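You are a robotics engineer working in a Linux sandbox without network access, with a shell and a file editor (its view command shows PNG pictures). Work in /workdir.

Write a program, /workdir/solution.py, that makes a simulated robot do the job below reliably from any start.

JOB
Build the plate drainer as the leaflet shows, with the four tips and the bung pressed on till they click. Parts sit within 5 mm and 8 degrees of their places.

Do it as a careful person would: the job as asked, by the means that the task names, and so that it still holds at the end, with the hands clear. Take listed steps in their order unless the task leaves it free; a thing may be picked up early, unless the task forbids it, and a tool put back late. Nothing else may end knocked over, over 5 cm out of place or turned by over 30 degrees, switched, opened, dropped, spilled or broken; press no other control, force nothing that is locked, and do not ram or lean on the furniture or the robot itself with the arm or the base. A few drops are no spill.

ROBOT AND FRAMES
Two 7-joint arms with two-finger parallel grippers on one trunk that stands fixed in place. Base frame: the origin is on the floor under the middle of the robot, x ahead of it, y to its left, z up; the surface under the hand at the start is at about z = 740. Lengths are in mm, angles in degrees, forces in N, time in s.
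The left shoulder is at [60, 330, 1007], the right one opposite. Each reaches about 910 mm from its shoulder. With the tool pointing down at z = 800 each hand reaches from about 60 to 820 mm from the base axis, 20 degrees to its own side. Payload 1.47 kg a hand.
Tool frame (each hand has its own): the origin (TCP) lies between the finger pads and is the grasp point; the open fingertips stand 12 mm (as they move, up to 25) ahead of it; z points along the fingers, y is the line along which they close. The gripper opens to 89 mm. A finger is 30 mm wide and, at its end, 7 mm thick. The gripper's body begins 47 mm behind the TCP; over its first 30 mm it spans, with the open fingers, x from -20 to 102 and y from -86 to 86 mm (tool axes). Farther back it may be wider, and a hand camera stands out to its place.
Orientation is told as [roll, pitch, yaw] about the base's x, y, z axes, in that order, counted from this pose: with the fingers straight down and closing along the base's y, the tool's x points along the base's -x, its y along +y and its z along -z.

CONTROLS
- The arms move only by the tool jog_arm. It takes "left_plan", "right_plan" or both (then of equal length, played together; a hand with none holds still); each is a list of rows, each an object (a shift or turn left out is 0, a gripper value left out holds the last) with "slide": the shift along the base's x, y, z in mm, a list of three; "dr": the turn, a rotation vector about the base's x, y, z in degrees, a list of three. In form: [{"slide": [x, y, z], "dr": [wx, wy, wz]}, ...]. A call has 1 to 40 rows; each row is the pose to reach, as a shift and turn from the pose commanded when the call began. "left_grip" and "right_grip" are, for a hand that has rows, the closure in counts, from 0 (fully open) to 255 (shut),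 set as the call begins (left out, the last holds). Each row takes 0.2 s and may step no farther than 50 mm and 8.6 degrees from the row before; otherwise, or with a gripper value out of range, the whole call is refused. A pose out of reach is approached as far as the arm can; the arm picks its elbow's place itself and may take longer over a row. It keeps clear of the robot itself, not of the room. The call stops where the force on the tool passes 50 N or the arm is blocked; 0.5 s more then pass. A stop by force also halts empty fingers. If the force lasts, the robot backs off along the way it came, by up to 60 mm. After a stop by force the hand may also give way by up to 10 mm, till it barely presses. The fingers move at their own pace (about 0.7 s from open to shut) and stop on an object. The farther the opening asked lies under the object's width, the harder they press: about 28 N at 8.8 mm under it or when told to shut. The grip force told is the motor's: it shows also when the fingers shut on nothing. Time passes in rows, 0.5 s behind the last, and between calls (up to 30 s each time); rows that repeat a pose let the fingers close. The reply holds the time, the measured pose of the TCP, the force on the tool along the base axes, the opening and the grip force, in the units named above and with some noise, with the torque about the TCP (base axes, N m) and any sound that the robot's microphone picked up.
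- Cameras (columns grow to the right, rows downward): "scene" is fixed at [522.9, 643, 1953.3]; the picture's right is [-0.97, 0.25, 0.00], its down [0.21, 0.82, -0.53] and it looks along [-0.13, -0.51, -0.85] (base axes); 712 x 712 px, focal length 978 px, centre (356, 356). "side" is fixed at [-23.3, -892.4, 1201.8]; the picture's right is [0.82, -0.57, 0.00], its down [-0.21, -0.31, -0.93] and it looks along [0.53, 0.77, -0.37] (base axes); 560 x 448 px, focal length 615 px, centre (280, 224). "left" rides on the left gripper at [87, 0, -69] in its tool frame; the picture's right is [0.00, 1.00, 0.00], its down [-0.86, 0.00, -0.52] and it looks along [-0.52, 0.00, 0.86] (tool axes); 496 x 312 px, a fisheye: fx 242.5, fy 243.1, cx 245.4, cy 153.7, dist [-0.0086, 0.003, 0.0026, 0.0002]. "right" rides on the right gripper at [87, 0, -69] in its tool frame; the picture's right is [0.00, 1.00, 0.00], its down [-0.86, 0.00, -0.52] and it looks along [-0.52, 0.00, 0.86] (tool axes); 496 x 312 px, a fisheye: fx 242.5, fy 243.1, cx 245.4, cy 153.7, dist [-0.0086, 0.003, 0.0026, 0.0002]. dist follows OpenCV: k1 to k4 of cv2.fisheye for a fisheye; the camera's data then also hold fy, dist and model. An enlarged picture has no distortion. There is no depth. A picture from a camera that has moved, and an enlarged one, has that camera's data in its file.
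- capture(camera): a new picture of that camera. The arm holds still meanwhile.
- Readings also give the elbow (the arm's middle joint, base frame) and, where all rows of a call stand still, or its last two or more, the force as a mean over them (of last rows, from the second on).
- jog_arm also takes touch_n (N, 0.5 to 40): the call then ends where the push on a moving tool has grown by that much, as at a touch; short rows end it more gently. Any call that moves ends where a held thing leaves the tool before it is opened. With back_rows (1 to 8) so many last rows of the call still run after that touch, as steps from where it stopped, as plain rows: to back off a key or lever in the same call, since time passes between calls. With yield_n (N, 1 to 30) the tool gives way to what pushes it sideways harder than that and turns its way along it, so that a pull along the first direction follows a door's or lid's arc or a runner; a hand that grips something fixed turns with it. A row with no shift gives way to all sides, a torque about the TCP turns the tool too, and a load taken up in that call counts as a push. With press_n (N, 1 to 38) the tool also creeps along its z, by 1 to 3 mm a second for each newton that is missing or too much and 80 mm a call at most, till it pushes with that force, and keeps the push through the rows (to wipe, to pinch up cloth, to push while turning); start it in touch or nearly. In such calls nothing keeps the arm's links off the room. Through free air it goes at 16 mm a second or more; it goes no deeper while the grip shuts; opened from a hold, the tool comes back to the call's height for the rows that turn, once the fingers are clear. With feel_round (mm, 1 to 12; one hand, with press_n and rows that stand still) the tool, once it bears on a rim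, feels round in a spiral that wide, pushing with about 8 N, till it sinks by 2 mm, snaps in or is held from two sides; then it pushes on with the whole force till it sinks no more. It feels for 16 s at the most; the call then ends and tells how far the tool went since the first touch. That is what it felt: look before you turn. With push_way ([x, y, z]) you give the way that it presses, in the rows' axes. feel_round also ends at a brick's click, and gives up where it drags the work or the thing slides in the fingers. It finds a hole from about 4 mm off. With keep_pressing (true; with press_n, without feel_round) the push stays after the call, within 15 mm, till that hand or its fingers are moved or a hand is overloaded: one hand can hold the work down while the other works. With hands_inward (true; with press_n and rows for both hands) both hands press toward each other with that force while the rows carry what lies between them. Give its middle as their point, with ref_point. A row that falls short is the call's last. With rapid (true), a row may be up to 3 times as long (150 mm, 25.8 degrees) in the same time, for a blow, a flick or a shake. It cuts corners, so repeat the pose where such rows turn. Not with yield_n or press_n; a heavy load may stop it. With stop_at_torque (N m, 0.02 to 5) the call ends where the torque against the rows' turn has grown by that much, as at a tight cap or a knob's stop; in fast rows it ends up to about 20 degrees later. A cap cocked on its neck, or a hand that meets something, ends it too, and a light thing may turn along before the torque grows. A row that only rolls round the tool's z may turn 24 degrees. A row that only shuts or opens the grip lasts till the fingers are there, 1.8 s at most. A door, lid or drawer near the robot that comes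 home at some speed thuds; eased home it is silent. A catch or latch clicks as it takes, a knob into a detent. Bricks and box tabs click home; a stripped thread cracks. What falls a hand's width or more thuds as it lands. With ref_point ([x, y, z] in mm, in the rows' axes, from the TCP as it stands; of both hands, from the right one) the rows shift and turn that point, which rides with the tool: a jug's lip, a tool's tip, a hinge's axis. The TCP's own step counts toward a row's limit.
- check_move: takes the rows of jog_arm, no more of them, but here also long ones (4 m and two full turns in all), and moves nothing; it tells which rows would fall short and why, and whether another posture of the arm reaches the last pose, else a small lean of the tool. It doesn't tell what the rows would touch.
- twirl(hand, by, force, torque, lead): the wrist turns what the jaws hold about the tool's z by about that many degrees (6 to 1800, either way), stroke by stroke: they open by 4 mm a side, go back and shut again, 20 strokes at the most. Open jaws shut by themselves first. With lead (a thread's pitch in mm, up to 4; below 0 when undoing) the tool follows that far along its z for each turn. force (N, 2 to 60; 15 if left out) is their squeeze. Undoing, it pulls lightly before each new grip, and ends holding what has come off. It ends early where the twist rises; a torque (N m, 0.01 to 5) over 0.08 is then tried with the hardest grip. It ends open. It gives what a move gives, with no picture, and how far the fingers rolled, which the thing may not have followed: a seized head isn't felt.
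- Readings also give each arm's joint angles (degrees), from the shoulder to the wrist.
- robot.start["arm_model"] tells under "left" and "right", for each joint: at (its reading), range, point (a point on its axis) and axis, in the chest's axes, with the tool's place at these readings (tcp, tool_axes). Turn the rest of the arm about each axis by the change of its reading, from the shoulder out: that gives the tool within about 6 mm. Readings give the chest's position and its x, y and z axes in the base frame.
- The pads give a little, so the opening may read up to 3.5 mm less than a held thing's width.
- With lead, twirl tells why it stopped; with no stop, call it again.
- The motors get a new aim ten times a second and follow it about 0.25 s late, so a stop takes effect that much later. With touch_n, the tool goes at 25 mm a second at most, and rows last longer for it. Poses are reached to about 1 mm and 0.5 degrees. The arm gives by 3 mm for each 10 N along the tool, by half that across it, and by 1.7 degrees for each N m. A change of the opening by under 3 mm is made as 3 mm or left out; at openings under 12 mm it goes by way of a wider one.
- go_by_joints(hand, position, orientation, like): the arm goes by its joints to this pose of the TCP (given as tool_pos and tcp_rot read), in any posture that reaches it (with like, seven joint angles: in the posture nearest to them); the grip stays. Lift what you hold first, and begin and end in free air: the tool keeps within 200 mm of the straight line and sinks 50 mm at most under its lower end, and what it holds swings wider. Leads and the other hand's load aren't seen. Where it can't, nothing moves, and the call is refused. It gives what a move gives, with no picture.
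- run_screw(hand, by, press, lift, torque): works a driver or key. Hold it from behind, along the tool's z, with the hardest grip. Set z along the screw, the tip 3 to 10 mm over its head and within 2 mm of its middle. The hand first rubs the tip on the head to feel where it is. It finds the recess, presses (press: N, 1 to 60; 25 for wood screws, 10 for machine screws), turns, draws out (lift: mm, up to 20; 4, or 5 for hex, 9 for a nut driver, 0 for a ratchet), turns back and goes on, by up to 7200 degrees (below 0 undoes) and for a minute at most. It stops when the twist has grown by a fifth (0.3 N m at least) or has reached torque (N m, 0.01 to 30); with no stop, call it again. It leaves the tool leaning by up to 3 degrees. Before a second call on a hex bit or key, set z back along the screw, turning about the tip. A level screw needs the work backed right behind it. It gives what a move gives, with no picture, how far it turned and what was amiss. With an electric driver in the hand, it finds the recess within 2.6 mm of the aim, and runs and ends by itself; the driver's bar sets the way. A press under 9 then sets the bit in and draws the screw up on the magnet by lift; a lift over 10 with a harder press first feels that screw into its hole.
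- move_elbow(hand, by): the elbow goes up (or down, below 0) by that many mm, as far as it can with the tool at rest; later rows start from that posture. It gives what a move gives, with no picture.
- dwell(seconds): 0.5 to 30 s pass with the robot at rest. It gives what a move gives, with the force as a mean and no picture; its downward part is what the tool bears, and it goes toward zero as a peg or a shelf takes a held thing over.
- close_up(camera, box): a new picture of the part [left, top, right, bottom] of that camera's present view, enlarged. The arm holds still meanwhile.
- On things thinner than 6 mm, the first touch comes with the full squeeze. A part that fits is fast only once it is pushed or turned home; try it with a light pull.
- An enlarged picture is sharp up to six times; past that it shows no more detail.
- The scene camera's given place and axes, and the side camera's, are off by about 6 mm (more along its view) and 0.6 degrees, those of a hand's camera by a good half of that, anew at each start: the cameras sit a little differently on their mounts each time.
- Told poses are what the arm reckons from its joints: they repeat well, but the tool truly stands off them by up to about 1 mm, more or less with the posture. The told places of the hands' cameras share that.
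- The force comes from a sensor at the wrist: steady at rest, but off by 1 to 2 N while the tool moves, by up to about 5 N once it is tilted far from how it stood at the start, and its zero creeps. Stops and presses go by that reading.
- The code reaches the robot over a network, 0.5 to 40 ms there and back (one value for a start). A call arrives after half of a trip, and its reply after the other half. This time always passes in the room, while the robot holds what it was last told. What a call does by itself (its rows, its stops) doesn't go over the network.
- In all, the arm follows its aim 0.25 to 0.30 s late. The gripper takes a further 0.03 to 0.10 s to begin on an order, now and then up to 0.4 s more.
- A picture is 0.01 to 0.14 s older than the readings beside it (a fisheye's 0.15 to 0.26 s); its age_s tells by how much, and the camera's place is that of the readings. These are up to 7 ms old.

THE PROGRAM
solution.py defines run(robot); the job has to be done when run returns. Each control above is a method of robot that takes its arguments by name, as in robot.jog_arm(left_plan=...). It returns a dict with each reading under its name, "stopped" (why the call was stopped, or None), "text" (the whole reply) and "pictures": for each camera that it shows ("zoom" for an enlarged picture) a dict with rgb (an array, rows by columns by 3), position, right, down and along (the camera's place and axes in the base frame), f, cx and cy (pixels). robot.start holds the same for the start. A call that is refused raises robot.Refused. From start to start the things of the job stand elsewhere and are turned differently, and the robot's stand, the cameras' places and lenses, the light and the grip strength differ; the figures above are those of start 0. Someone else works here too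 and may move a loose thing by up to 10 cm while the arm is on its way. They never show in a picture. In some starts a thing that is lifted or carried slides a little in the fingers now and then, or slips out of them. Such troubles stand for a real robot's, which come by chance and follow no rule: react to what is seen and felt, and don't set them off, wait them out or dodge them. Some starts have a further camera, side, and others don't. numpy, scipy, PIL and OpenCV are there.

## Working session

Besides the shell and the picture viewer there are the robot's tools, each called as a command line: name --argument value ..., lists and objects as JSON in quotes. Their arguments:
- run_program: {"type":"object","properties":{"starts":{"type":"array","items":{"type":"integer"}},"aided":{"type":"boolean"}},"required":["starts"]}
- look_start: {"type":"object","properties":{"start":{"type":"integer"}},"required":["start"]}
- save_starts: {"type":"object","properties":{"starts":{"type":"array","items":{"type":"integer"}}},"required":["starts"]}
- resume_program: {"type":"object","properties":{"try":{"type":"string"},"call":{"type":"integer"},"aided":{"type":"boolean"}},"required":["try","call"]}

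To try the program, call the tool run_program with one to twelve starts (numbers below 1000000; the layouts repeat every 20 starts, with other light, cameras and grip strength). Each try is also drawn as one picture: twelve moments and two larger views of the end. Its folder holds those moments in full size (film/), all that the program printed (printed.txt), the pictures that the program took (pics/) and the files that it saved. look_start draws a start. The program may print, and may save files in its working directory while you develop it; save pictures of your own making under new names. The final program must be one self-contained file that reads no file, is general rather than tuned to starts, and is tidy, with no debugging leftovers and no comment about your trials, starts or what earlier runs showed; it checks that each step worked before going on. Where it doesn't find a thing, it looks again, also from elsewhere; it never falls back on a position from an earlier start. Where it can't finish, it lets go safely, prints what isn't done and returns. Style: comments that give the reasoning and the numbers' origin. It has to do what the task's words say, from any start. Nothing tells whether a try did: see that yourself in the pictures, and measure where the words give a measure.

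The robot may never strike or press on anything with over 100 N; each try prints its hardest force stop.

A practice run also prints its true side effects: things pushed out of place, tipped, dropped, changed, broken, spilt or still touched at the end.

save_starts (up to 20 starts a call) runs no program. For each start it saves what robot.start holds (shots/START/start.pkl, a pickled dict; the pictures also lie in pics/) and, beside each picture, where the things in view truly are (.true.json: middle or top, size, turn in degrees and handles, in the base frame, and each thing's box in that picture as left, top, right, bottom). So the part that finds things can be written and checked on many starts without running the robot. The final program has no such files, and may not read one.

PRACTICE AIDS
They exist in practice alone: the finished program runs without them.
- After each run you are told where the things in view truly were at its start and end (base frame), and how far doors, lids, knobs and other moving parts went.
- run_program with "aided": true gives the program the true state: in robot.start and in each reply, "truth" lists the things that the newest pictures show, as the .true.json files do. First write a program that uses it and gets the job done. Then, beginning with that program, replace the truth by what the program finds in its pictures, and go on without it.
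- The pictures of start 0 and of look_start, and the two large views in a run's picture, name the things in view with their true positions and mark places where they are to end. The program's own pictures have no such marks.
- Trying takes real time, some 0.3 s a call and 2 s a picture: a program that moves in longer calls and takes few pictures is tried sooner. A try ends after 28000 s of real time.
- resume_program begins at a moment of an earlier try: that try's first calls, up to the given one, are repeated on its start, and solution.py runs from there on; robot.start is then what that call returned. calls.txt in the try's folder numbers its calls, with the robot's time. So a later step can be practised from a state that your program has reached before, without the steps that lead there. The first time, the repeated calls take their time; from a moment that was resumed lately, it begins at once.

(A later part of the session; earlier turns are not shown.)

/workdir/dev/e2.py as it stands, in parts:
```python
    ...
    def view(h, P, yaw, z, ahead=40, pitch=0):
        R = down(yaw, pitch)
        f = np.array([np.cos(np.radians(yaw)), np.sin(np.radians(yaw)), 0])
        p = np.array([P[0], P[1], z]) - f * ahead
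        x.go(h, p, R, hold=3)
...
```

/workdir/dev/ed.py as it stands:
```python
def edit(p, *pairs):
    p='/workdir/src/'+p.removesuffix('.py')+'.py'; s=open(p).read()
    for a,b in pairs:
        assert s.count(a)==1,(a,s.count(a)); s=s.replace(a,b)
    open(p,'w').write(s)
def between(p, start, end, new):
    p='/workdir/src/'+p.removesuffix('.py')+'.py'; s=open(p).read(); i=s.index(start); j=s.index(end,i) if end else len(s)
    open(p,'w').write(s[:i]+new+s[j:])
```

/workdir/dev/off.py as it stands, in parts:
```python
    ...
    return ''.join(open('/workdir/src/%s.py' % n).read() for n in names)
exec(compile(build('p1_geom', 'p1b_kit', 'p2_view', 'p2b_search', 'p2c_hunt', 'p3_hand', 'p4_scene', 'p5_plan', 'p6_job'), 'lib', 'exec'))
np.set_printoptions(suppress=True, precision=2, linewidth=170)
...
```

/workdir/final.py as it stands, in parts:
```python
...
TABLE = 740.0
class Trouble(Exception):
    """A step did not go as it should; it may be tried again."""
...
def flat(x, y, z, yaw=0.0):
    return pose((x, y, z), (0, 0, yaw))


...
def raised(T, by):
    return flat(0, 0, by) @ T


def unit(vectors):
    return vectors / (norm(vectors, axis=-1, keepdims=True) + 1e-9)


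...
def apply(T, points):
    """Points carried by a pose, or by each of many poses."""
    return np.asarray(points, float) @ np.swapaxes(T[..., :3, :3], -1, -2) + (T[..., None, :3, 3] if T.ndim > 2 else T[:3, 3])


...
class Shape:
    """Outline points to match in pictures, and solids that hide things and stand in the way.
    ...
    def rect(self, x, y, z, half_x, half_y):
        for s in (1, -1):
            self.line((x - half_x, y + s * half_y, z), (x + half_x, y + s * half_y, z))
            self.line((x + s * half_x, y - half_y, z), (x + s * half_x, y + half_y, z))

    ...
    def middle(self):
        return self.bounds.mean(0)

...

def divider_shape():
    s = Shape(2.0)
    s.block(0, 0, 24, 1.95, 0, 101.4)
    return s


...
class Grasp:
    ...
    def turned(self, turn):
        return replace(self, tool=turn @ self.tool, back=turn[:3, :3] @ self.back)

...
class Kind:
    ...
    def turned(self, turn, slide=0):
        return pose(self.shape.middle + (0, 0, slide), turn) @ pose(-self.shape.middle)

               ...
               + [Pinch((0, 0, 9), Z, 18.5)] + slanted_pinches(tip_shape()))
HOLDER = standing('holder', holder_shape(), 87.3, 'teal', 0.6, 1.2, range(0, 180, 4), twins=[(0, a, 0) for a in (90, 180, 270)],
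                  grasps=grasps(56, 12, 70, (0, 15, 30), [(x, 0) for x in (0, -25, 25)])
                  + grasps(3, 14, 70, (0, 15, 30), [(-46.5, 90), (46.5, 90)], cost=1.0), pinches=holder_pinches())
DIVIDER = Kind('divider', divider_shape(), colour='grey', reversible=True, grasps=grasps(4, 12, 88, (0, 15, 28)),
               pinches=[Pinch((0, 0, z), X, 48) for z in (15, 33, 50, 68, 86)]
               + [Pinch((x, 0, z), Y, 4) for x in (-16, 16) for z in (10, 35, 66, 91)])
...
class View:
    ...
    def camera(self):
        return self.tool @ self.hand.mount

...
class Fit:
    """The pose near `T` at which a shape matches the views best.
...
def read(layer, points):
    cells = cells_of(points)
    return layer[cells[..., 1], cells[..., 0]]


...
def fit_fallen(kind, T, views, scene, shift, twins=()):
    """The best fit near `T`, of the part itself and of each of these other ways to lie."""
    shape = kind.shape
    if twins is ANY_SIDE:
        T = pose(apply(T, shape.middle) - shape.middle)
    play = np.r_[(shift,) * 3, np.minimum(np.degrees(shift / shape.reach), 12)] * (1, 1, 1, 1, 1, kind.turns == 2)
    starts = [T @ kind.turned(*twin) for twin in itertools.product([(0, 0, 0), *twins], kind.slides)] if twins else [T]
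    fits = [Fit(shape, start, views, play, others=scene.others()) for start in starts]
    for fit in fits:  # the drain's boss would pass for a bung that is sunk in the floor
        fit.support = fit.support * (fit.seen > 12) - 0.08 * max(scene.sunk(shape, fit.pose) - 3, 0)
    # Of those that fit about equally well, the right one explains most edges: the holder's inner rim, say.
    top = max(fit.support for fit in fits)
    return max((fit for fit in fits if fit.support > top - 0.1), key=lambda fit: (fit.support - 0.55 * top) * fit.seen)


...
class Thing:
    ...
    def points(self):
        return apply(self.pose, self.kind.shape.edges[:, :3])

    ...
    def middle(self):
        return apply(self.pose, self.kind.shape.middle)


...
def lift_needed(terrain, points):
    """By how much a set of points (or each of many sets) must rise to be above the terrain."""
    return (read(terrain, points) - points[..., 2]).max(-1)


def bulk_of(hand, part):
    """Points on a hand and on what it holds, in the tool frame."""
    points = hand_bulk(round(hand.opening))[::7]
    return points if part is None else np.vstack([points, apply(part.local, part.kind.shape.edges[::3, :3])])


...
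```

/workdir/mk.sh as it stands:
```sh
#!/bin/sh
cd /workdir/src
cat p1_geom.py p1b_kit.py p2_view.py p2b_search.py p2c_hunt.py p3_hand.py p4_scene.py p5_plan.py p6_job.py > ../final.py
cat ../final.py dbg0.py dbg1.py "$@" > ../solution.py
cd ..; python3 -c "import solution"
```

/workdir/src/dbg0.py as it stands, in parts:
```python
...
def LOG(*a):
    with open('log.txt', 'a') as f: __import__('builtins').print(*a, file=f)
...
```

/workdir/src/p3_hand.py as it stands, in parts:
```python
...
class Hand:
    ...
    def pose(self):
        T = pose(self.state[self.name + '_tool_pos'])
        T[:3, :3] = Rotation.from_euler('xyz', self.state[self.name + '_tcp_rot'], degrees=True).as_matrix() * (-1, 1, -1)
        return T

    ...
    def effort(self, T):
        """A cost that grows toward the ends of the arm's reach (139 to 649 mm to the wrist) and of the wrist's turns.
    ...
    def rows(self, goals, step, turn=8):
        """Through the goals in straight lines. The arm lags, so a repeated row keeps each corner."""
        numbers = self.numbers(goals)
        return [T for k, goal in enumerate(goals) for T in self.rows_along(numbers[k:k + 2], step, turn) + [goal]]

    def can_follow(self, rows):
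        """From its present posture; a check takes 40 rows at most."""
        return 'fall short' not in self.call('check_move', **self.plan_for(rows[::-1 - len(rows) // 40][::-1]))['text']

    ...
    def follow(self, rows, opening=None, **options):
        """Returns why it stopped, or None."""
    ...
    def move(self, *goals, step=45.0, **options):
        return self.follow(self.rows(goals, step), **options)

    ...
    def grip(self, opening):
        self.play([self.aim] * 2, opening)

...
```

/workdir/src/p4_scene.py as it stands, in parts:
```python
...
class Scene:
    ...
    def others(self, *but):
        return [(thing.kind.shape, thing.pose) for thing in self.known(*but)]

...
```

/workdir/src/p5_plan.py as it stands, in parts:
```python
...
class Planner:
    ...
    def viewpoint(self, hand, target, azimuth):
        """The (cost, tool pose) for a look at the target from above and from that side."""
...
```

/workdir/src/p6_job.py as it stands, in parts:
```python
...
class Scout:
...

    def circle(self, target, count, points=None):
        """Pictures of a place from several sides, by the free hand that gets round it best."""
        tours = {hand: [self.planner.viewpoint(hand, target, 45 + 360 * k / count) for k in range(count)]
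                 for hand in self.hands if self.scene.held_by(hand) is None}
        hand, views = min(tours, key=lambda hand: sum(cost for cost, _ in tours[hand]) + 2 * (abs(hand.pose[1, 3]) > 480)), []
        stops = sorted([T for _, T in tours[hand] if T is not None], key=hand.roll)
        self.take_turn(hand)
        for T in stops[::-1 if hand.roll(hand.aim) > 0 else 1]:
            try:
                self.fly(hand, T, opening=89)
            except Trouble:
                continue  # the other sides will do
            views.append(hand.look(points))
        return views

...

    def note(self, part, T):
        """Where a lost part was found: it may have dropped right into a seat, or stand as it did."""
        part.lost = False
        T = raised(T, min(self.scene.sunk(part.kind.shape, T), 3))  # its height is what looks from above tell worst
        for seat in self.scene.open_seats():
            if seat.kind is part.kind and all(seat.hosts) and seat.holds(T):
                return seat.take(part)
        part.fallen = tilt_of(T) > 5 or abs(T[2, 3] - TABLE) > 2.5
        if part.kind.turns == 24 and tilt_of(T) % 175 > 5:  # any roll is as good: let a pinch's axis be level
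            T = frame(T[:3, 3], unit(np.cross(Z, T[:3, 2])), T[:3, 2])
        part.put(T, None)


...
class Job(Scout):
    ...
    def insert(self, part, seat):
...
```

View /workdir/tmp/a.png

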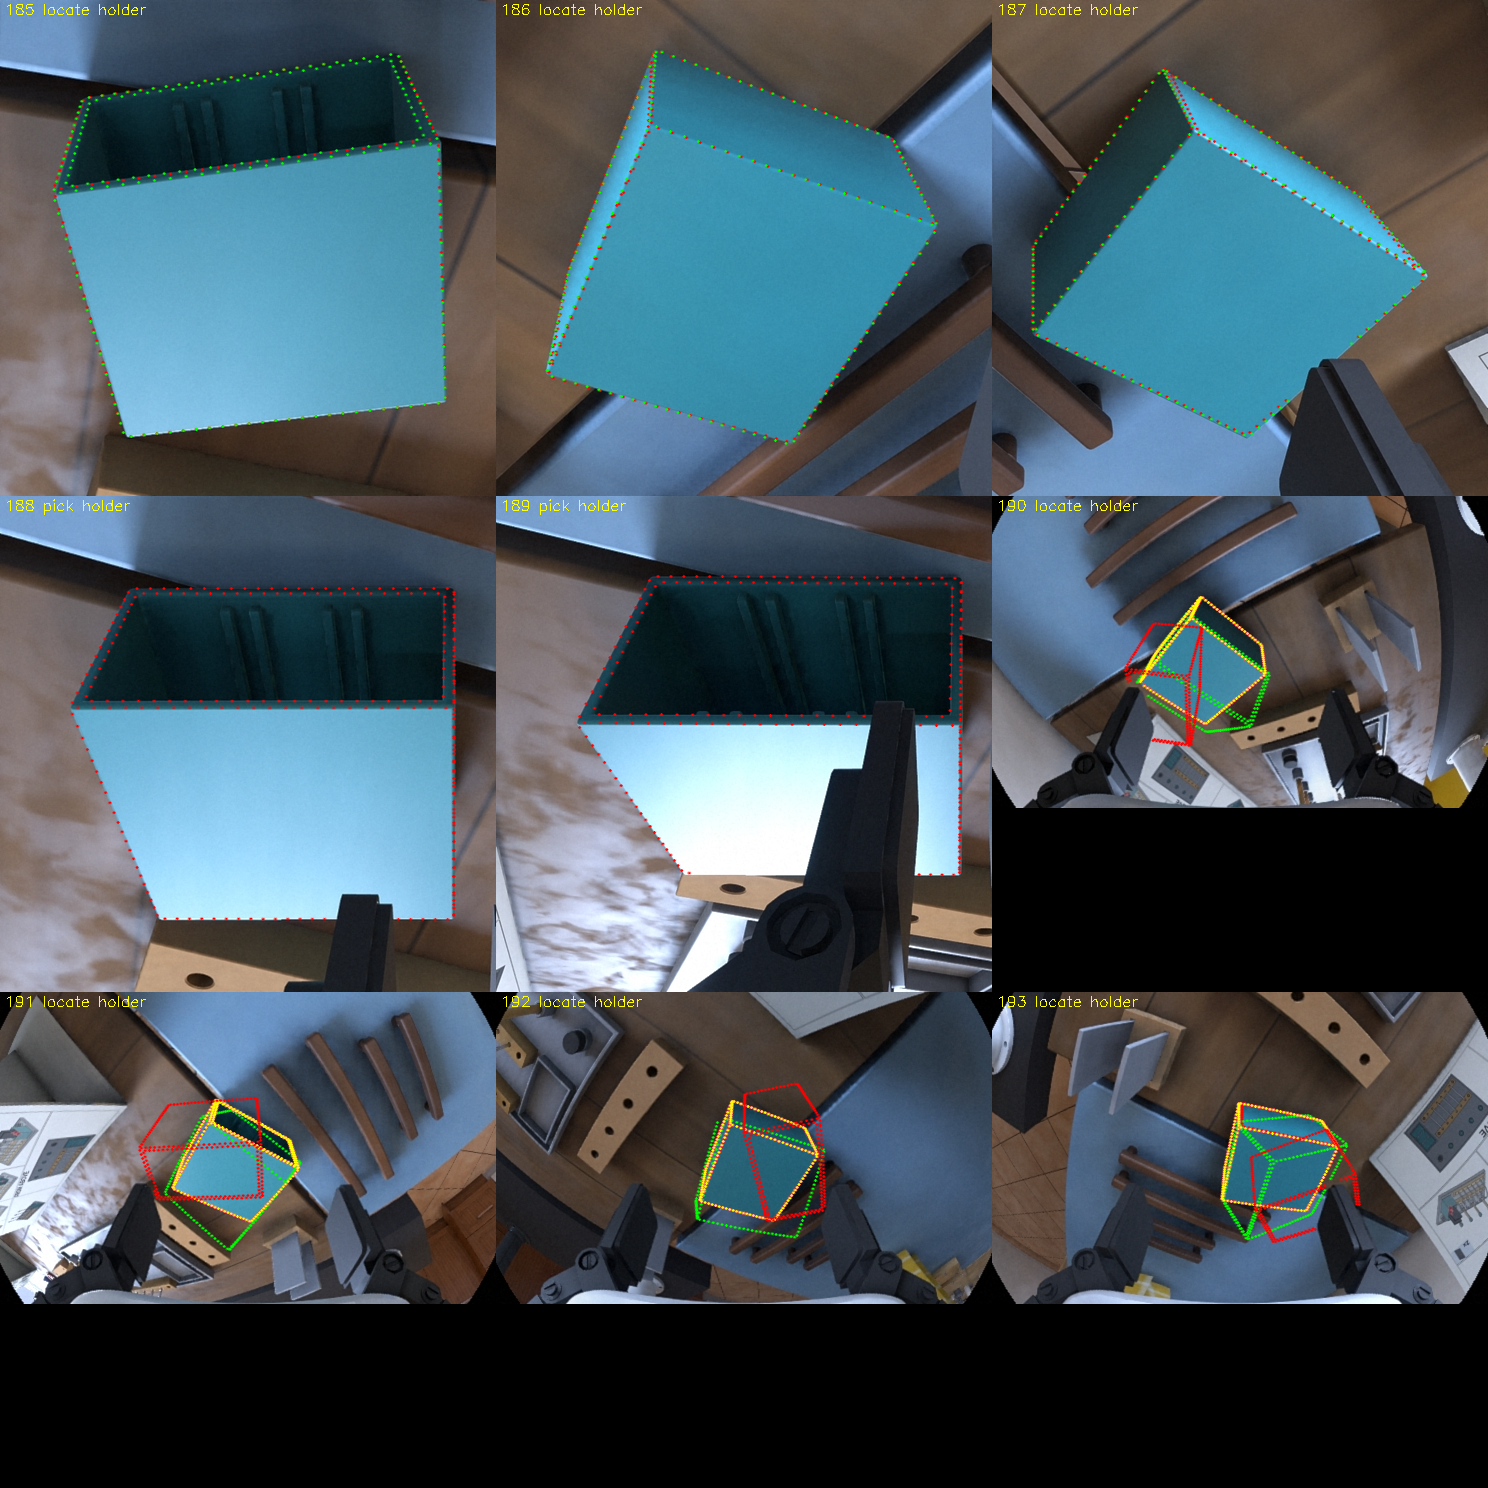

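```bash
cd /workdir; cat > tmp/edit.py <<'E'
import sys; sys.path.insert(0,'dev'); from ed import *
edit('p1_geom', ('''def divider_shape():''', '''def mouth_shape():
    """The inner rim of the holder's open end."""
    s = Shape(opaque=False)
    s.rect(0, 0, 87.3, 45.2, 25.2)
    return s


def divider_shape():'''))
edit('p1b_kit', ("twins=[(0, a, 0) for a in (90, 180, 270)],", "twins=[(0, 90, 0)],"))
edit('p2c_hunt', ("the right one explains most edges: the holder's inner rim, say.", "the right one explains most edges."))
edit('p6_job', ('''    def circle(self, target, count, points=None):
        """Pictures of a place from several sides, by the free hand that gets round it best."""
        tours = {hand: [self.planner.viewpoint(hand, target, 45 + 360 * k / count) for k in range(count)]''',
'''    def circle(self, target, count, points=None, azimuth=45):
        """Pictures of a place from several sides, by the free hand that gets round it best."""
        tours = {hand: [self.planner.viewpoint(hand, target, azimuth + 360 * k / count) for k in range(count)]'''),
('''    def note(self, part, T):
        """Where a lost part was found: it may have dropped right into a seat, or stand as it did."""
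        part.lost = False
''', '''    def openness(self, T):
        """The holder's outline is the same from both ends, so look at what `T` takes for its mouth. An inner rim
        that is there gets a support over 0.6, the bottom's rounded edge under 0.5; an unseen end counts between."""
        mouth, outward = mouth_shape(), T[:3, 2]
        rim = apply(T, mouth.edges[:, :3])
        views = self.circle(rim.mean(0), 1, rim, np.degrees(np.arctan2(outward[1], outward[0]))) if outward[2] > -0.4 else []
        views = [view for view in views if unit(view.camera[:3, 3] - rim.mean(0)) @ outward > 0.35]
        T = Fit(HOLDER.shape, T, views, np.full(6, 0.7), others=self.scene.others()).pose
        fit = Fit(mouth, T, views, np.full(6, 0.2), others=self.scene.others())
        return fit.support if fit.seen > 24 else 0.53

    def note(self, part, T):
        """Where a lost part was found: it may have dropped right into a seat, or stand as it did."""
        if part.kind is HOLDER:
            T = max(T, T @ HOLDER.turned((0, 180, 0)), key=self.openness)
        part.lost = False
'''))
E
python3 tmp/edit.py; grep -n "def others" -A6 src/p4_scene.py; sed -n 140,270p src/p5_plan.py; cat src/e_drop2.py; grep -n "def crowding" -B1 -A28 src/p4_scene.py;  grep -n "def terrain" -B1 -A22 src/p4_scene.py; grep -n "def map_table" -A32 src/p4_scene.py
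```

```text
89:    def others(self, *but):
90-        return [(thing.kind.shape, thing.pose) for thing in self.known(*but)]
91-
92-    def held_by(self, hand):
93-        return next((thing for thing in self.things if thing.parent is hand), None)
94-
95-    def loose(self, kind):
                    break

    def meeting(self, plan, taker, second, risk):
        """The plan, ending with a hand-over at the place that suits both arms best."""
        left, right = (plan.grasp, second)[::plan.hand.side]
        across = unit(right.tool[:3, 2] - left.tool[:3, 2])
        up = unit(np.cross(across, np.cross(0.001 * left.tool[:3, 0] - left.tool[:3, 2], across)))  # also if they face each other
        poses = MEETINGS @ inv(frame((left.tool[:3, 3] + right.tool[:3, 3]) / 2, across, up))
        costs = plan.hand.effort(poses @ plan.grasp.tool) + taker.effort(poses @ second.tool) + read(risk, MEETINGS[:, :3, 3]) / 3
        return replace(plan, cost=plan.cost + costs.min(), via=poses[costs.argmin()], taker=taker, second=second)

    @staticmethod
    def fit_together(first, second):
        """Whether two hands can hold a part, and come and go along their fingers. Their bodies are known less well."""
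        points, shape = hand_bulk(second.opening), hand_shape(first.opening)
        for one, two in ((0, 0), (0, 15), (15, 0), (0, 40), (40, 0)):
            placed = apply(inv(first.tool @ pose((0, 0, -one))) @ second.tool @ pose((0, 0, -two)), points)
            if gap_to(shape, placed) < 2 or gap_to(shape, placed[points[:, 2] < -20]) < 8:
                return False
        return True

    def by_other_hand(self, part, at_seat):
        """One hand picks the part up as it lies and holds it out; the other takes it as it has to go in."""
        best, risk = Plan(np.inf), self.scene.risk(part)
        turns = part.kind.symmetries[::3 if part.kind.turns == 24 else 1]
        takers = {giver: taker for giver, taker in (self.hands, self.hands[::-1])
                  if min(at_seat(taker, grasp) for grasp in part.kind.grasps) < np.inf}
        for least, first in itertools.islice(self.pinches(part, list(takers)), 150 * bool(takers)):
            if least + 8 > best.cost:
                break
            taker = takers[first.hand]
            for grasp, turn in itertools.product(part.kind.grasps, turns):
                plan, second = replace(first, cost=first.cost + at_seat(taker, grasp) + 4), grasp.turned(turn)
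                if plan.cost + 2 < best.cost and second.tool[:3, 2] @ first.grasp.tool[:3, 2] < 0.6:
                    plan = self.meeting(plan, taker, second, risk)
                    if plan.cost < best.cost and self.fit_together(first.grasp, second):
                        best = plan
        if best.hand is not None:
            points = [apply(grasp.tool, hand_bulk(grasp.opening)) for grasp in (best.grasp, best.second)]
            best.via = cruising(best.via, np.vstack([*points, part.kind.shape.edges[:, :3]]))
        return best

    def by_better_place(self, part):
        best, spots = Plan(np.inf), self.free_spots(part)
        for least, plan in itertools.islice(self.pinches(part, self.hands), 100):
            if least + 8 > best.cost:
                break
            cost, where = self.resting_place(plan.hand, part, plan.grasp, spots)
            best = cheaper(best, replace(plan, cost=plan.cost + cost, via=where))
        return best

    def free_spots(self, part):
        """The terrain, and the places on it (with their costs) that have most room and that both hands reach well."""
        terrain = self.scene.terrain(part)
        room = CELL * cv2.distanceTransform(np.uint8(terrain <= TABLE) * self.scene.safe, cv2.DIST_L2, 5)[::8, ::8]
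        places, room = GRID[::8, ::8][room > 12], room[room > 12]
        tools = np.array([[tool_pose((*place, TABLE + 30), heading) for heading in (-60, 0, 60)] for place in places])
        costs = 250 / room + read(self.scene.risk(part), places) + sum(np.minimum(hand.effort(tools).min(1), 8) for hand in self.hands)
        best = np.argsort(costs)[:16]
        return widened(terrain, 8), places[best], costs[best] - costs.min()

    def resting_place(self, hand, part, grasp, spots):
        """The (cost, pose) at which to let go of a part so that it stands up, or at least lies on its side."""
        terrain, places, costs = spots
        shape = part.kind.shape
        poses = np.array([tool_pose((0, 0, 0), heading, lean) for heading in range(0, 360, 30)
                          for lean in (-28, -15, 0, 15, 30, 45, 55)]) @ inv(grasp.tool)
        own, points = shape.boxes.reshape(-1, 3), apply(grasp.tool, hand_bulk(grasp.opening)[::5])
        drop = np.maximum(apply(poses, own)[..., 2].min(1) - apply(poses, points)[..., 2].min(1), 0)
        poses[:, :2, 3] -= apply(poses, [shape.middle])[:, 0, :2]
        poses[:, 2, 3] += drop - apply(poses, own)[..., 2].min(1)
        poses = np.array([flat(*place, TABLE) @ poses for place in places])
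        tilt = tilt_of(poses)
        outcome = np.interp(tilt, (0, 15, 40, 90, 110, 135), (0, 1, 8, 14, 15, 28)) if part.kind.look else abs(tilt - 90) / 10
        costs = costs[:, None] + self.effort(hand, poses @ grasp.tool) + outcome + drop / 3
        costs[lift_needed(terrain, apply(poses, np.vstack([points, shape.edges[::3, :3]]))) > 2] = np.inf
        return costs.min(), poses.reshape(-1, 4, 4)[costs.argmin()]

    def shoves(self, part, terrain):
        """Yields tool poses behind a part, drawn at random, and ever longer strokes with which the shut fingers can push it."""
        random, count = np.random.default_rng(len(self.failed)), 50000
        lanes = np.add.outer(np.arange(0, 360, 90), np.linspace(-7, 7, 15))  # the narrow ones run along the base's walls
        angles = yaw_of(self.scene.things[0].pose) + np.r_[np.arange(0, 360, 6), lanes.ravel()]
        tools = random.choice([tool_pose((0, 0, 0), heading, lean) for heading in angles
                               for lean in (-25, -7, 0, 0, 7, 15, 30, 45)], count)
        ways, k = np.array([flat(0, 0, 0, angle)[:3, 0] for angle in angles]), random.integers(len(angles), size=count)
        outline, bottom = part.points - part.middle, part.kind.shape.underside(part.pose)[:, 2].min()
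        rear = np.where(abs(np.cross(Z, ways) @ outline.T) < 12, -ways @ outline.T, -40).max(1) + abs(part.kind.shape.edges[:, 6]).max()
        along, face = ways[k], apply(tools, [(x, y, fingertip(0)) for x in (-15, 15) for y in (-7, 7)])
        behind = rear[k] + np.einsum('npi,ni->np', face - face.mean(1, keepdims=True), along).max(1) + 3
        tools[:, :3, 3] = part.middle - behind[:, None] * along - face.mean(1) + random.uniform(-6, 6, (count, 1)) * np.cross(Z, along)
        tools[:, 2, 3] = bottom + np.clip(random.uniform(0.3, 1.6, count) * (part.middle[2] - bottom), 2, 16) - face[..., 2].min(1)

        def blocked(shifts):
            points = part.points[::1 + len(outline) // 60]
            return (read(terrain, points + shifts[..., None, :]) > points[:, 2] + 2.5).mean(-1)

        n, corners = np.arange(count), gripper_shape(0).boxes
        for length in range(0, 141, 5):
            for bulk, most in ((corners[[0, 4]], 20000), (corners, 6000), (hand_bulk(0)[::5], 1500)):
                n = n[lift_needed(terrain, apply(tools[n], bulk.reshape(-1, 3)) + length * along[n, None]) < 0][:most]
            n = n[blocked(length * along[n]) <= blocked(0 * X) + 0.03]
            if length in (15, 25, 40, 70, 100, 140):
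                yield tools[n], length * along[n], (length - 3) * along[n]

    def by_shoving(self, part):
        """The shove that brings a part to where a pinch fits, else the one that gains most room; None if there is none."""
        terrain, points = self.scene.terrain(part, clutter=0), part.points[::10]
        tools, strokes, shifts = map(np.concatenate, zip(*self.shoves(part, terrain)))
        ends, cramp = tools.copy(), self.scene.risk(part) / 2
        ends[:, :3, 3] += strokes
        for height, need in ((5, 15), (60, 60)):
            room = CELL * cv2.distanceTransform(np.uint8(terrain < points[:, 2].min() + height), cv2.DIST_L2, 5)
            cramp = cramp + 12 * np.exp(-room / need)
        costs = np.array([np.maximum(self.effort(hand, tools), self.effort(hand, ends)) / 3 for hand in self.hands])
        costs += read(cramp, points + shifts[:, None]).mean(1) + (tilt_of(tools @ DOWN) / 25) ** 2 + norm(strokes, axis=1) / 100
        for place in part.shoved_from:  # never back to where it was stuck before
            costs += 20 * np.exp(-norm(part.middle + shifts - place, axis=1) / 15)
        plans, where = {}, part.pose
        for side, n in cheapest_first(costs):
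            plan = Plan(costs[side, n], self.hands[side], part, Grasp(inv(where) @ tools[n], 0, 0), stroke=strokes[n])
            plans.setdefault(tuple(shifts[n] // 15), replace(plan, via=pose(shifts[n]) @ where))
        try:
            for plan in list(plans.values())[:10]:
                part.put(plan.via, None)
                if next(self.pinches(part, self.hands), None):
                    return plan
        finally:
            part.put(where, None)
        return next(iter(plans.values()), None)

# deliberate drops for development: each part of these kinds once, 1.3 to 5.5 s after lift-off; seats that cannot be filled are skipped
import random as _r
DROP = dict(p=1.0, kinds=('bung', 'prong', 'tip', 'holder', 'divider'), rng=None, done=set())
_carry = Job.carry
def carry(self, part, goal):
    hand = part.parent
    rng = DROP['rng'] = DROP['rng'] or _r.Random(int(self.base.pose[0, 3] * 1000))
    if id(part) in DROP['done'] or part.kind.name not in DROP['kinds']: return _carry(self, part, goal)
    DROP['done'].add(id(part))
    if rng.random() > DROP['p']: return _carry(self, part, goal)
    rows = low_way(self.scene, hand, part, goal); k = rng.randrange(5, min(len(rows), 27) + 1)
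    hand.follow(rows[:k - 1]); hand.play((rows[k - 1:] + [goal] * 3)[:3], opening=part.grasp.width + 9)
    hand.play([raised(hand.aim, 25)] * 2)
    hand.move(raised(hand.aim, 30)); hand.grip(0); LOG('   DROPPED at row %d of %d' % (k, len(rows)), np.round(part.middle).tolist())
    raise Trouble('test drop')
Job.carry = carry
_fill = Job.fill_seats
def fill_seats(self):
    for _ in range(8):
        try: return _fill(self)
        except (Trouble, Hopeless) as e:
            seat = self.scene.open_seats()[0]; print('SKIP', seat.kind.name, e)
            if self.held(): raise
            for t in self.scene.things:
                if t.lost and t.kind is seat.kind: self.scene.things.remove(t); break
            else:
                for t in self.scene.things:
                    if t.fallen and t.kind is seat.kind: t.kind = replace(t.kind); t.fallen = False; break
            for row in self.scene.steps:
                row[:] = [s for s in row if s is not seat and seat not in s.bearers]
Job.fill_seats = fill_seats
140-
141:    def crowding(self, T, opening, but=None):
142-        """A cost for each thing within 14 mm of the hand; infinite if one would touch it."""
143-        points = apply(T, hand_bulk(opening))
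144-        if points[:, 2].min() < TABLE + 0.5:
145-            return np.inf
146-        cost = 6.0 * read(self.clutter, points[points[:, 2] < TABLE + 45]).any()
147-        for thing in self.known(but):
148-            gap = gap_to(thing.kind.shape, apply(inv(thing.pose), points))
149-            if gap < 1.5:
150-                return np.inf
151-            cost += ((14 - gap) / 6) ** 2
152-        return cost
153-
154-
155-def gap_to(shape, points):
156-    """The distance from the points to a shape, if it is under 14 mm."""
157-    near = points[((points > shape.bounds[0] - 14) & (points < shape.bounds[1] + 14)).all(1)]
158-    return min(shape.distance(near), 14) if len(near) else 14
159-
160-
161-def lift_needed(terrain, points):
162-    """By how much a set of points (or each of many sets) must rise to be above the terrain."""
163-    return (read(terrain, points) - points[..., 2]).max(-1)
164-
165-
166-def bulk_of(hand, part):
167-    """Points on a hand and on what it holds, in the tool frame."""
168-    points = hand_bulk(round(hand.opening))[::7]
169-    return points if part is None else np.vstack([points, apply(part.local, part.kind.shape.edges[::3, :3])])
122-
123:    def terrain(self, *but, clutter=45):
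124-        """The height of everything; clutter is taken for 45 mm, more than the caps and rings next door have."""
125-        heights = np.float32(TABLE + clutter * self.clutter)
126-        boxes = np.vstack([apply(thing.pose, thing.kind.shape.boxes) for thing in self.known(*but)])
127-        for box in boxes[np.argsort(boxes[..., 2].max(1))]:
128-            paint(heights, box, float(box[:, 2].max()))
129-        return heights
130-
131-    def risk(self, *but):
132-        """How bad it would be to drop a part there: by walls and tall things, among hoops, or off the table."""
133-        terrain, tangle = self.terrain(*but), np.zeros_like(self.safe)
134-        for thing in self.known(*but):
135-            if thing.kind in (HOOP, LEAFLET):
136-                paint(tangle, thing.points, 1)
137-        layers = [(4.0, tangle, 20), (2.0, terrain > TABLE + 70, 50), (0.7, terrain > TABLE + 12, 15),
138-                  (1.5, 1 - self.safe, 35), (2.0, 1 - self.safe, 5)]
139-        return cv2.blur(sum(weight * widened(np.uint8(layer), by) for weight, layer, by in layers), (9, 9))
140-
141-    def crowding(self, T, opening, but=None):
142-        """A cost for each thing within 14 mm of the hand; infinite if one would touch it."""
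143-        points = apply(T, hand_bulk(opening))
144-        if points[:, 2].min() < TABLE + 0.5:
145-            return np.inf
112:    def map_table(self, views):
113-        """The table reaches at least as far as the things that stand on it. What is neither table nor kit is clutter."""
114-        paint(self.safe, np.vstack([thing.points for thing in self.things]), 1)
115-        table = overhead(views, Look(None, 0, 'grey', 0, 0), self.others())[..., 3]
116-        covered = np.zeros_like(self.safe)
117-        for thing in self.things:
118-            paint(covered, thing.points, 1)
119-        foreign = np.uint8(table < 0.35) * (1 - widened(covered, 20))
120-        regions = cv2.connectedComponents(1 - cv2.morphologyEx(foreign, cv2.MORPH_OPEN, np.ones((2, 2))), connectivity=4)[1]
121-        self.clutter = np.uint8(regions != read(regions, self.things[0].middle))
122-
123-    def terrain(self, *but, clutter=45):
124-        """The height of everything; clutter is taken for 45 mm, more than the caps and rings next door have."""
125-        heights = np.float32(TABLE + clutter * self.clutter)
126-        boxes = np.vstack([apply(thing.pose, thing.kind.shape.boxes) for thing in self.known(*but)])
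127-        for box in boxes[np.argsort(boxes[..., 2].max(1))]:
128-            paint(heights, box, float(box[:, 2].max()))
129-        return heights
130-
131-    def risk(self, *but):
132-        """How bad it would be to drop a part there: by walls and tall things, among hoops, or off the table."""
133-        terrain, tangle = self.terrain(*but), np.zeros_like(self.safe)
134-        for thing in self.known(*but):
135-            if thing.kind in (HOOP, LEAFLET):
136-                paint(tangle, thing.points, 1)
137-        layers = [(4.0, tangle, 20), (2.0, terrain > TABLE + 70, 50), (0.7, terrain > TABLE + 12, 15),
138-                  (1.5, 1 - self.safe, 35), (2.0, 1 - self.safe, 5)]
139-        return cv2.blur(sum(weight * widened(np.uint8(layer), by) for weight, layer, by in layers), (9, 9))
140-
141-    def crowding(self, T, opening, but=None):
142-        """A cost for each thing within 14 mm of the hand; infinite if one would touch it."""
143-        points = apply(T, hand_bulk(opening))
144-        if points[:, 2].min() < TABLE + 0.5:
```

```bash
cd /workdir; cat > tmp/edit.py <<'E'
import sys; sys.path.insert(0,'dev'); from ed import *
edit('p4_scene', ('''        cost = 6.0 * read(self.clutter, points[points[:, 2] < TABLE + 45]).any()
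''', '''        depth = (read(self.clutter, points) * (TABLE + 45 - points[:, 2])).max()
        cost = (depth > 0) * (4 + depth / 8)  # the clutter's height is unknown: the lower, the likelier a touch
'''))
E
python3 tmp/edit.py
cat > src/e_holder.py <<'E'
# development: only holder and dividers; the holder is let go tilted on its way
import random as _r
DROP = dict(done=False)
_stock = Job.take_stock
def take_stock(self):
    _stock(self); self.scene.steps = [s for s in self.scene.steps if s[0].kind in (HOLDER, DIVIDER)]
Job.take_stock = take_stock
_carry = Job.carry
def carry(self, part, goal):
    hand = part.parent
    if DROP['done'] or part.kind is not HOLDER: return _carry(self, part, goal)
    DROP['done'] = True
    rng = _r.Random(int(self.base.pose[0, 3] * 1000))
    terrain = self.scene.terrain(part)
    for _ in range(3000):
        turn = pose(part.middle, part.pose[:3, :3] @ (rng.choice([(1, 0, 0), (1, 0, 0), (1, 0, 0), (0, 1, 0)]) * np.array(rng.choice([-1, 1]) * 52.0))) @ pose(-part.middle)
        T = flat(rng.uniform(-90, 40), rng.uniform(-40, 110) * -np.sign(part.middle[1]), 30) @ turn @ hand.aim
        pts = apply(T, bulk_of(hand, part))
        if lift_needed(terrain, pts) < -4 and hand.effort(T[None])[0] < 12 and hand.can_follow(hand.rows([raised(hand.aim, 90), raised(T, 90), T], 25)): break
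    hand.follow(hand.rows([raised(hand.aim, 90), raised(T, 90), T], 25)); hand.grip(min(part.grasp.width + 14, 89))
    hand.move(hand.aim @ pose((0, 0, -40))); hand.move(raised(hand.aim, 30)); hand.grip(0); LOG('   DROPPED', np.round(part.middle).tolist())
    raise Trouble('test drop')
Job.carry = carry
_open = Job.openness
def openness(self, T):
    r = _open(self, T); LOG('   OPENNESS %.2f' % r, np.round(T[:3, 2], 1).tolist()); return r
Job.openness = openness
E
./mk.sh e_holder.py; grep -n "def fill_seats" -A45 src/p6_job.py; grep -n "def inspect" -A32 src/p6_job.py; grep -n "def effort" -A8 src/p3_hand.py
```

```text
672:    def fill_seats(self):
673-        """In the leaflet's order. A part that drops takes two or three steps more, so 25 are ample for one seat."""
674-        steps = collections.Counter()
675-        while seats := self.scene.open_seats():
676-            steps[seats[0]] += 1
677-            try:
678-                self.advance(seats[0])
679-            except Trouble as trouble:
680-                steps[seats[0], str(trouble)] += 1
681-                if steps[seats[0], str(trouble)] > 6:
682-                    raise
683-                print(f'Trying again: {trouble}.')
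684-            if steps[seats[0]] > 25:
685-                raise Hopeless(f'the {seats[0].kind.name} could not be put in')
686-
687-    def build(self):
688-        self.fill_seats()
689-        self.inspect()
690-        self.fill_seats()
691-
692-    def withdraw(self):
693-        """Set down what is still held, if need be right where it is, and take both hands away."""
694-        with contextlib.suppress(Trouble, Hopeless):
695-            if part := self.held():
696-                self.set_down(part)
697-        with contextlib.suppress(Trouble, Hopeless):
698-            if part := self.held():
699-                part.parent.move(raised(part.parent.aim, TABLE - 5 - part.points[:, 2].min()), step=10, touch_n=3)
700-                self.let_go(part, 30)
701-        for hand in self.hands:
702-            with contextlib.suppress(Trouble, Hopeless):
703-                self.park(hand)
704-
705-
706-def run(robot):
707-    job = Job(robot)
708-    try:
709-        job.take_stock()
710-        job.build()
711-        print('The plate drainer is built.')
712-    except (Trouble, Hopeless) as reason:
713-        missing = collections.Counter(seat.kind.name for seat in job.scene.open_seats())
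714-        print(f'Stopped: {reason}. Not put in:', ', '.join(f'{n} x {name}' for name, n in missing.items()) or 'any part')
715-    finally:
716-        job.withdraw()
662:    def inspect(self):
663-        """Look round the whole drainer: a part that is no longer in its seat counts as lost."""
664-        views = self.circle(self.base.middle + (0, 0, 50), 4)
665-        if not self.measure_on_table(self.base, views, 0.35):
666-            return self.find_again(self.base)
667-        for seat in itertools.chain(*self.scene.steps):
668-            fit = Fit(seat.kind.shape, seat.part.pose, views, self.play_of(seat.part), seat.part.pose, self.around(seat.part))
669-            if fit.seen > 12 and fit.support < 0.25:
670-                self.doubt(seat)
671-
672-    def fill_seats(self):
673-        """In the leaflet's order. A part that drops takes two or three steps more, so 25 are ample for one seat."""
674-        steps = collections.Counter()
675-        while seats := self.scene.open_seats():
676-            steps[seats[0]] += 1
677-            try:
678-                self.advance(seats[0])
679-            except Trouble as trouble:
680-                steps[seats[0], str(trouble)] += 1
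681-                if steps[seats[0], str(trouble)] > 6:
682-                    raise
683-                print(f'Trying again: {trouble}.')
684-            if steps[seats[0]] > 25:
685-                raise Hopeless(f'the {seats[0].kind.name} could not be put in')
686-
687-    def build(self):
688-        self.fill_seats()
689-        self.inspect()
690-        self.fill_seats()
691-
692-    def withdraw(self):
693-        """Set down what is still held, if need be right where it is, and take both hands away."""
694-        with contextlib.suppress(Trouble, Hopeless):
70:    def effort(self, T):
71-        """A cost that grows toward the ends of the arm's reach (139 to 649 mm to the wrist) and of the wrist's turns.
72-        With joint 6 straight the wrist would flip over."""
73-        stretch, swivel, bend, roll = self.posture(T)
74-        body, tilt = T[..., :2, 3] - 120 * T[..., :2, 2], tilt_of(T @ DOWN)
75-        apart = norm(body - self.shoulder[:2] * (1, -1), axis=-1)  # the other shoulder is in the way within 200 mm
76-        excesses = (stretch - 560) / 35, (330 - stretch) / 45, (300 - apart) / 40, (swivel - 65) / 20, (42 - bend) / 12, (bend - 115) / 12
77-        cost = sum(np.maximum(excess, 0) ** 2 for excess in excesses) + (roll / 105) ** 4 + (tilt / 55) ** 4
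78-        possible = (165 < stretch) & (stretch < 636) & (apart > 220) & (swivel < 105) & (bend > 12) & (abs(roll) < 150) & (tilt < 95)
```

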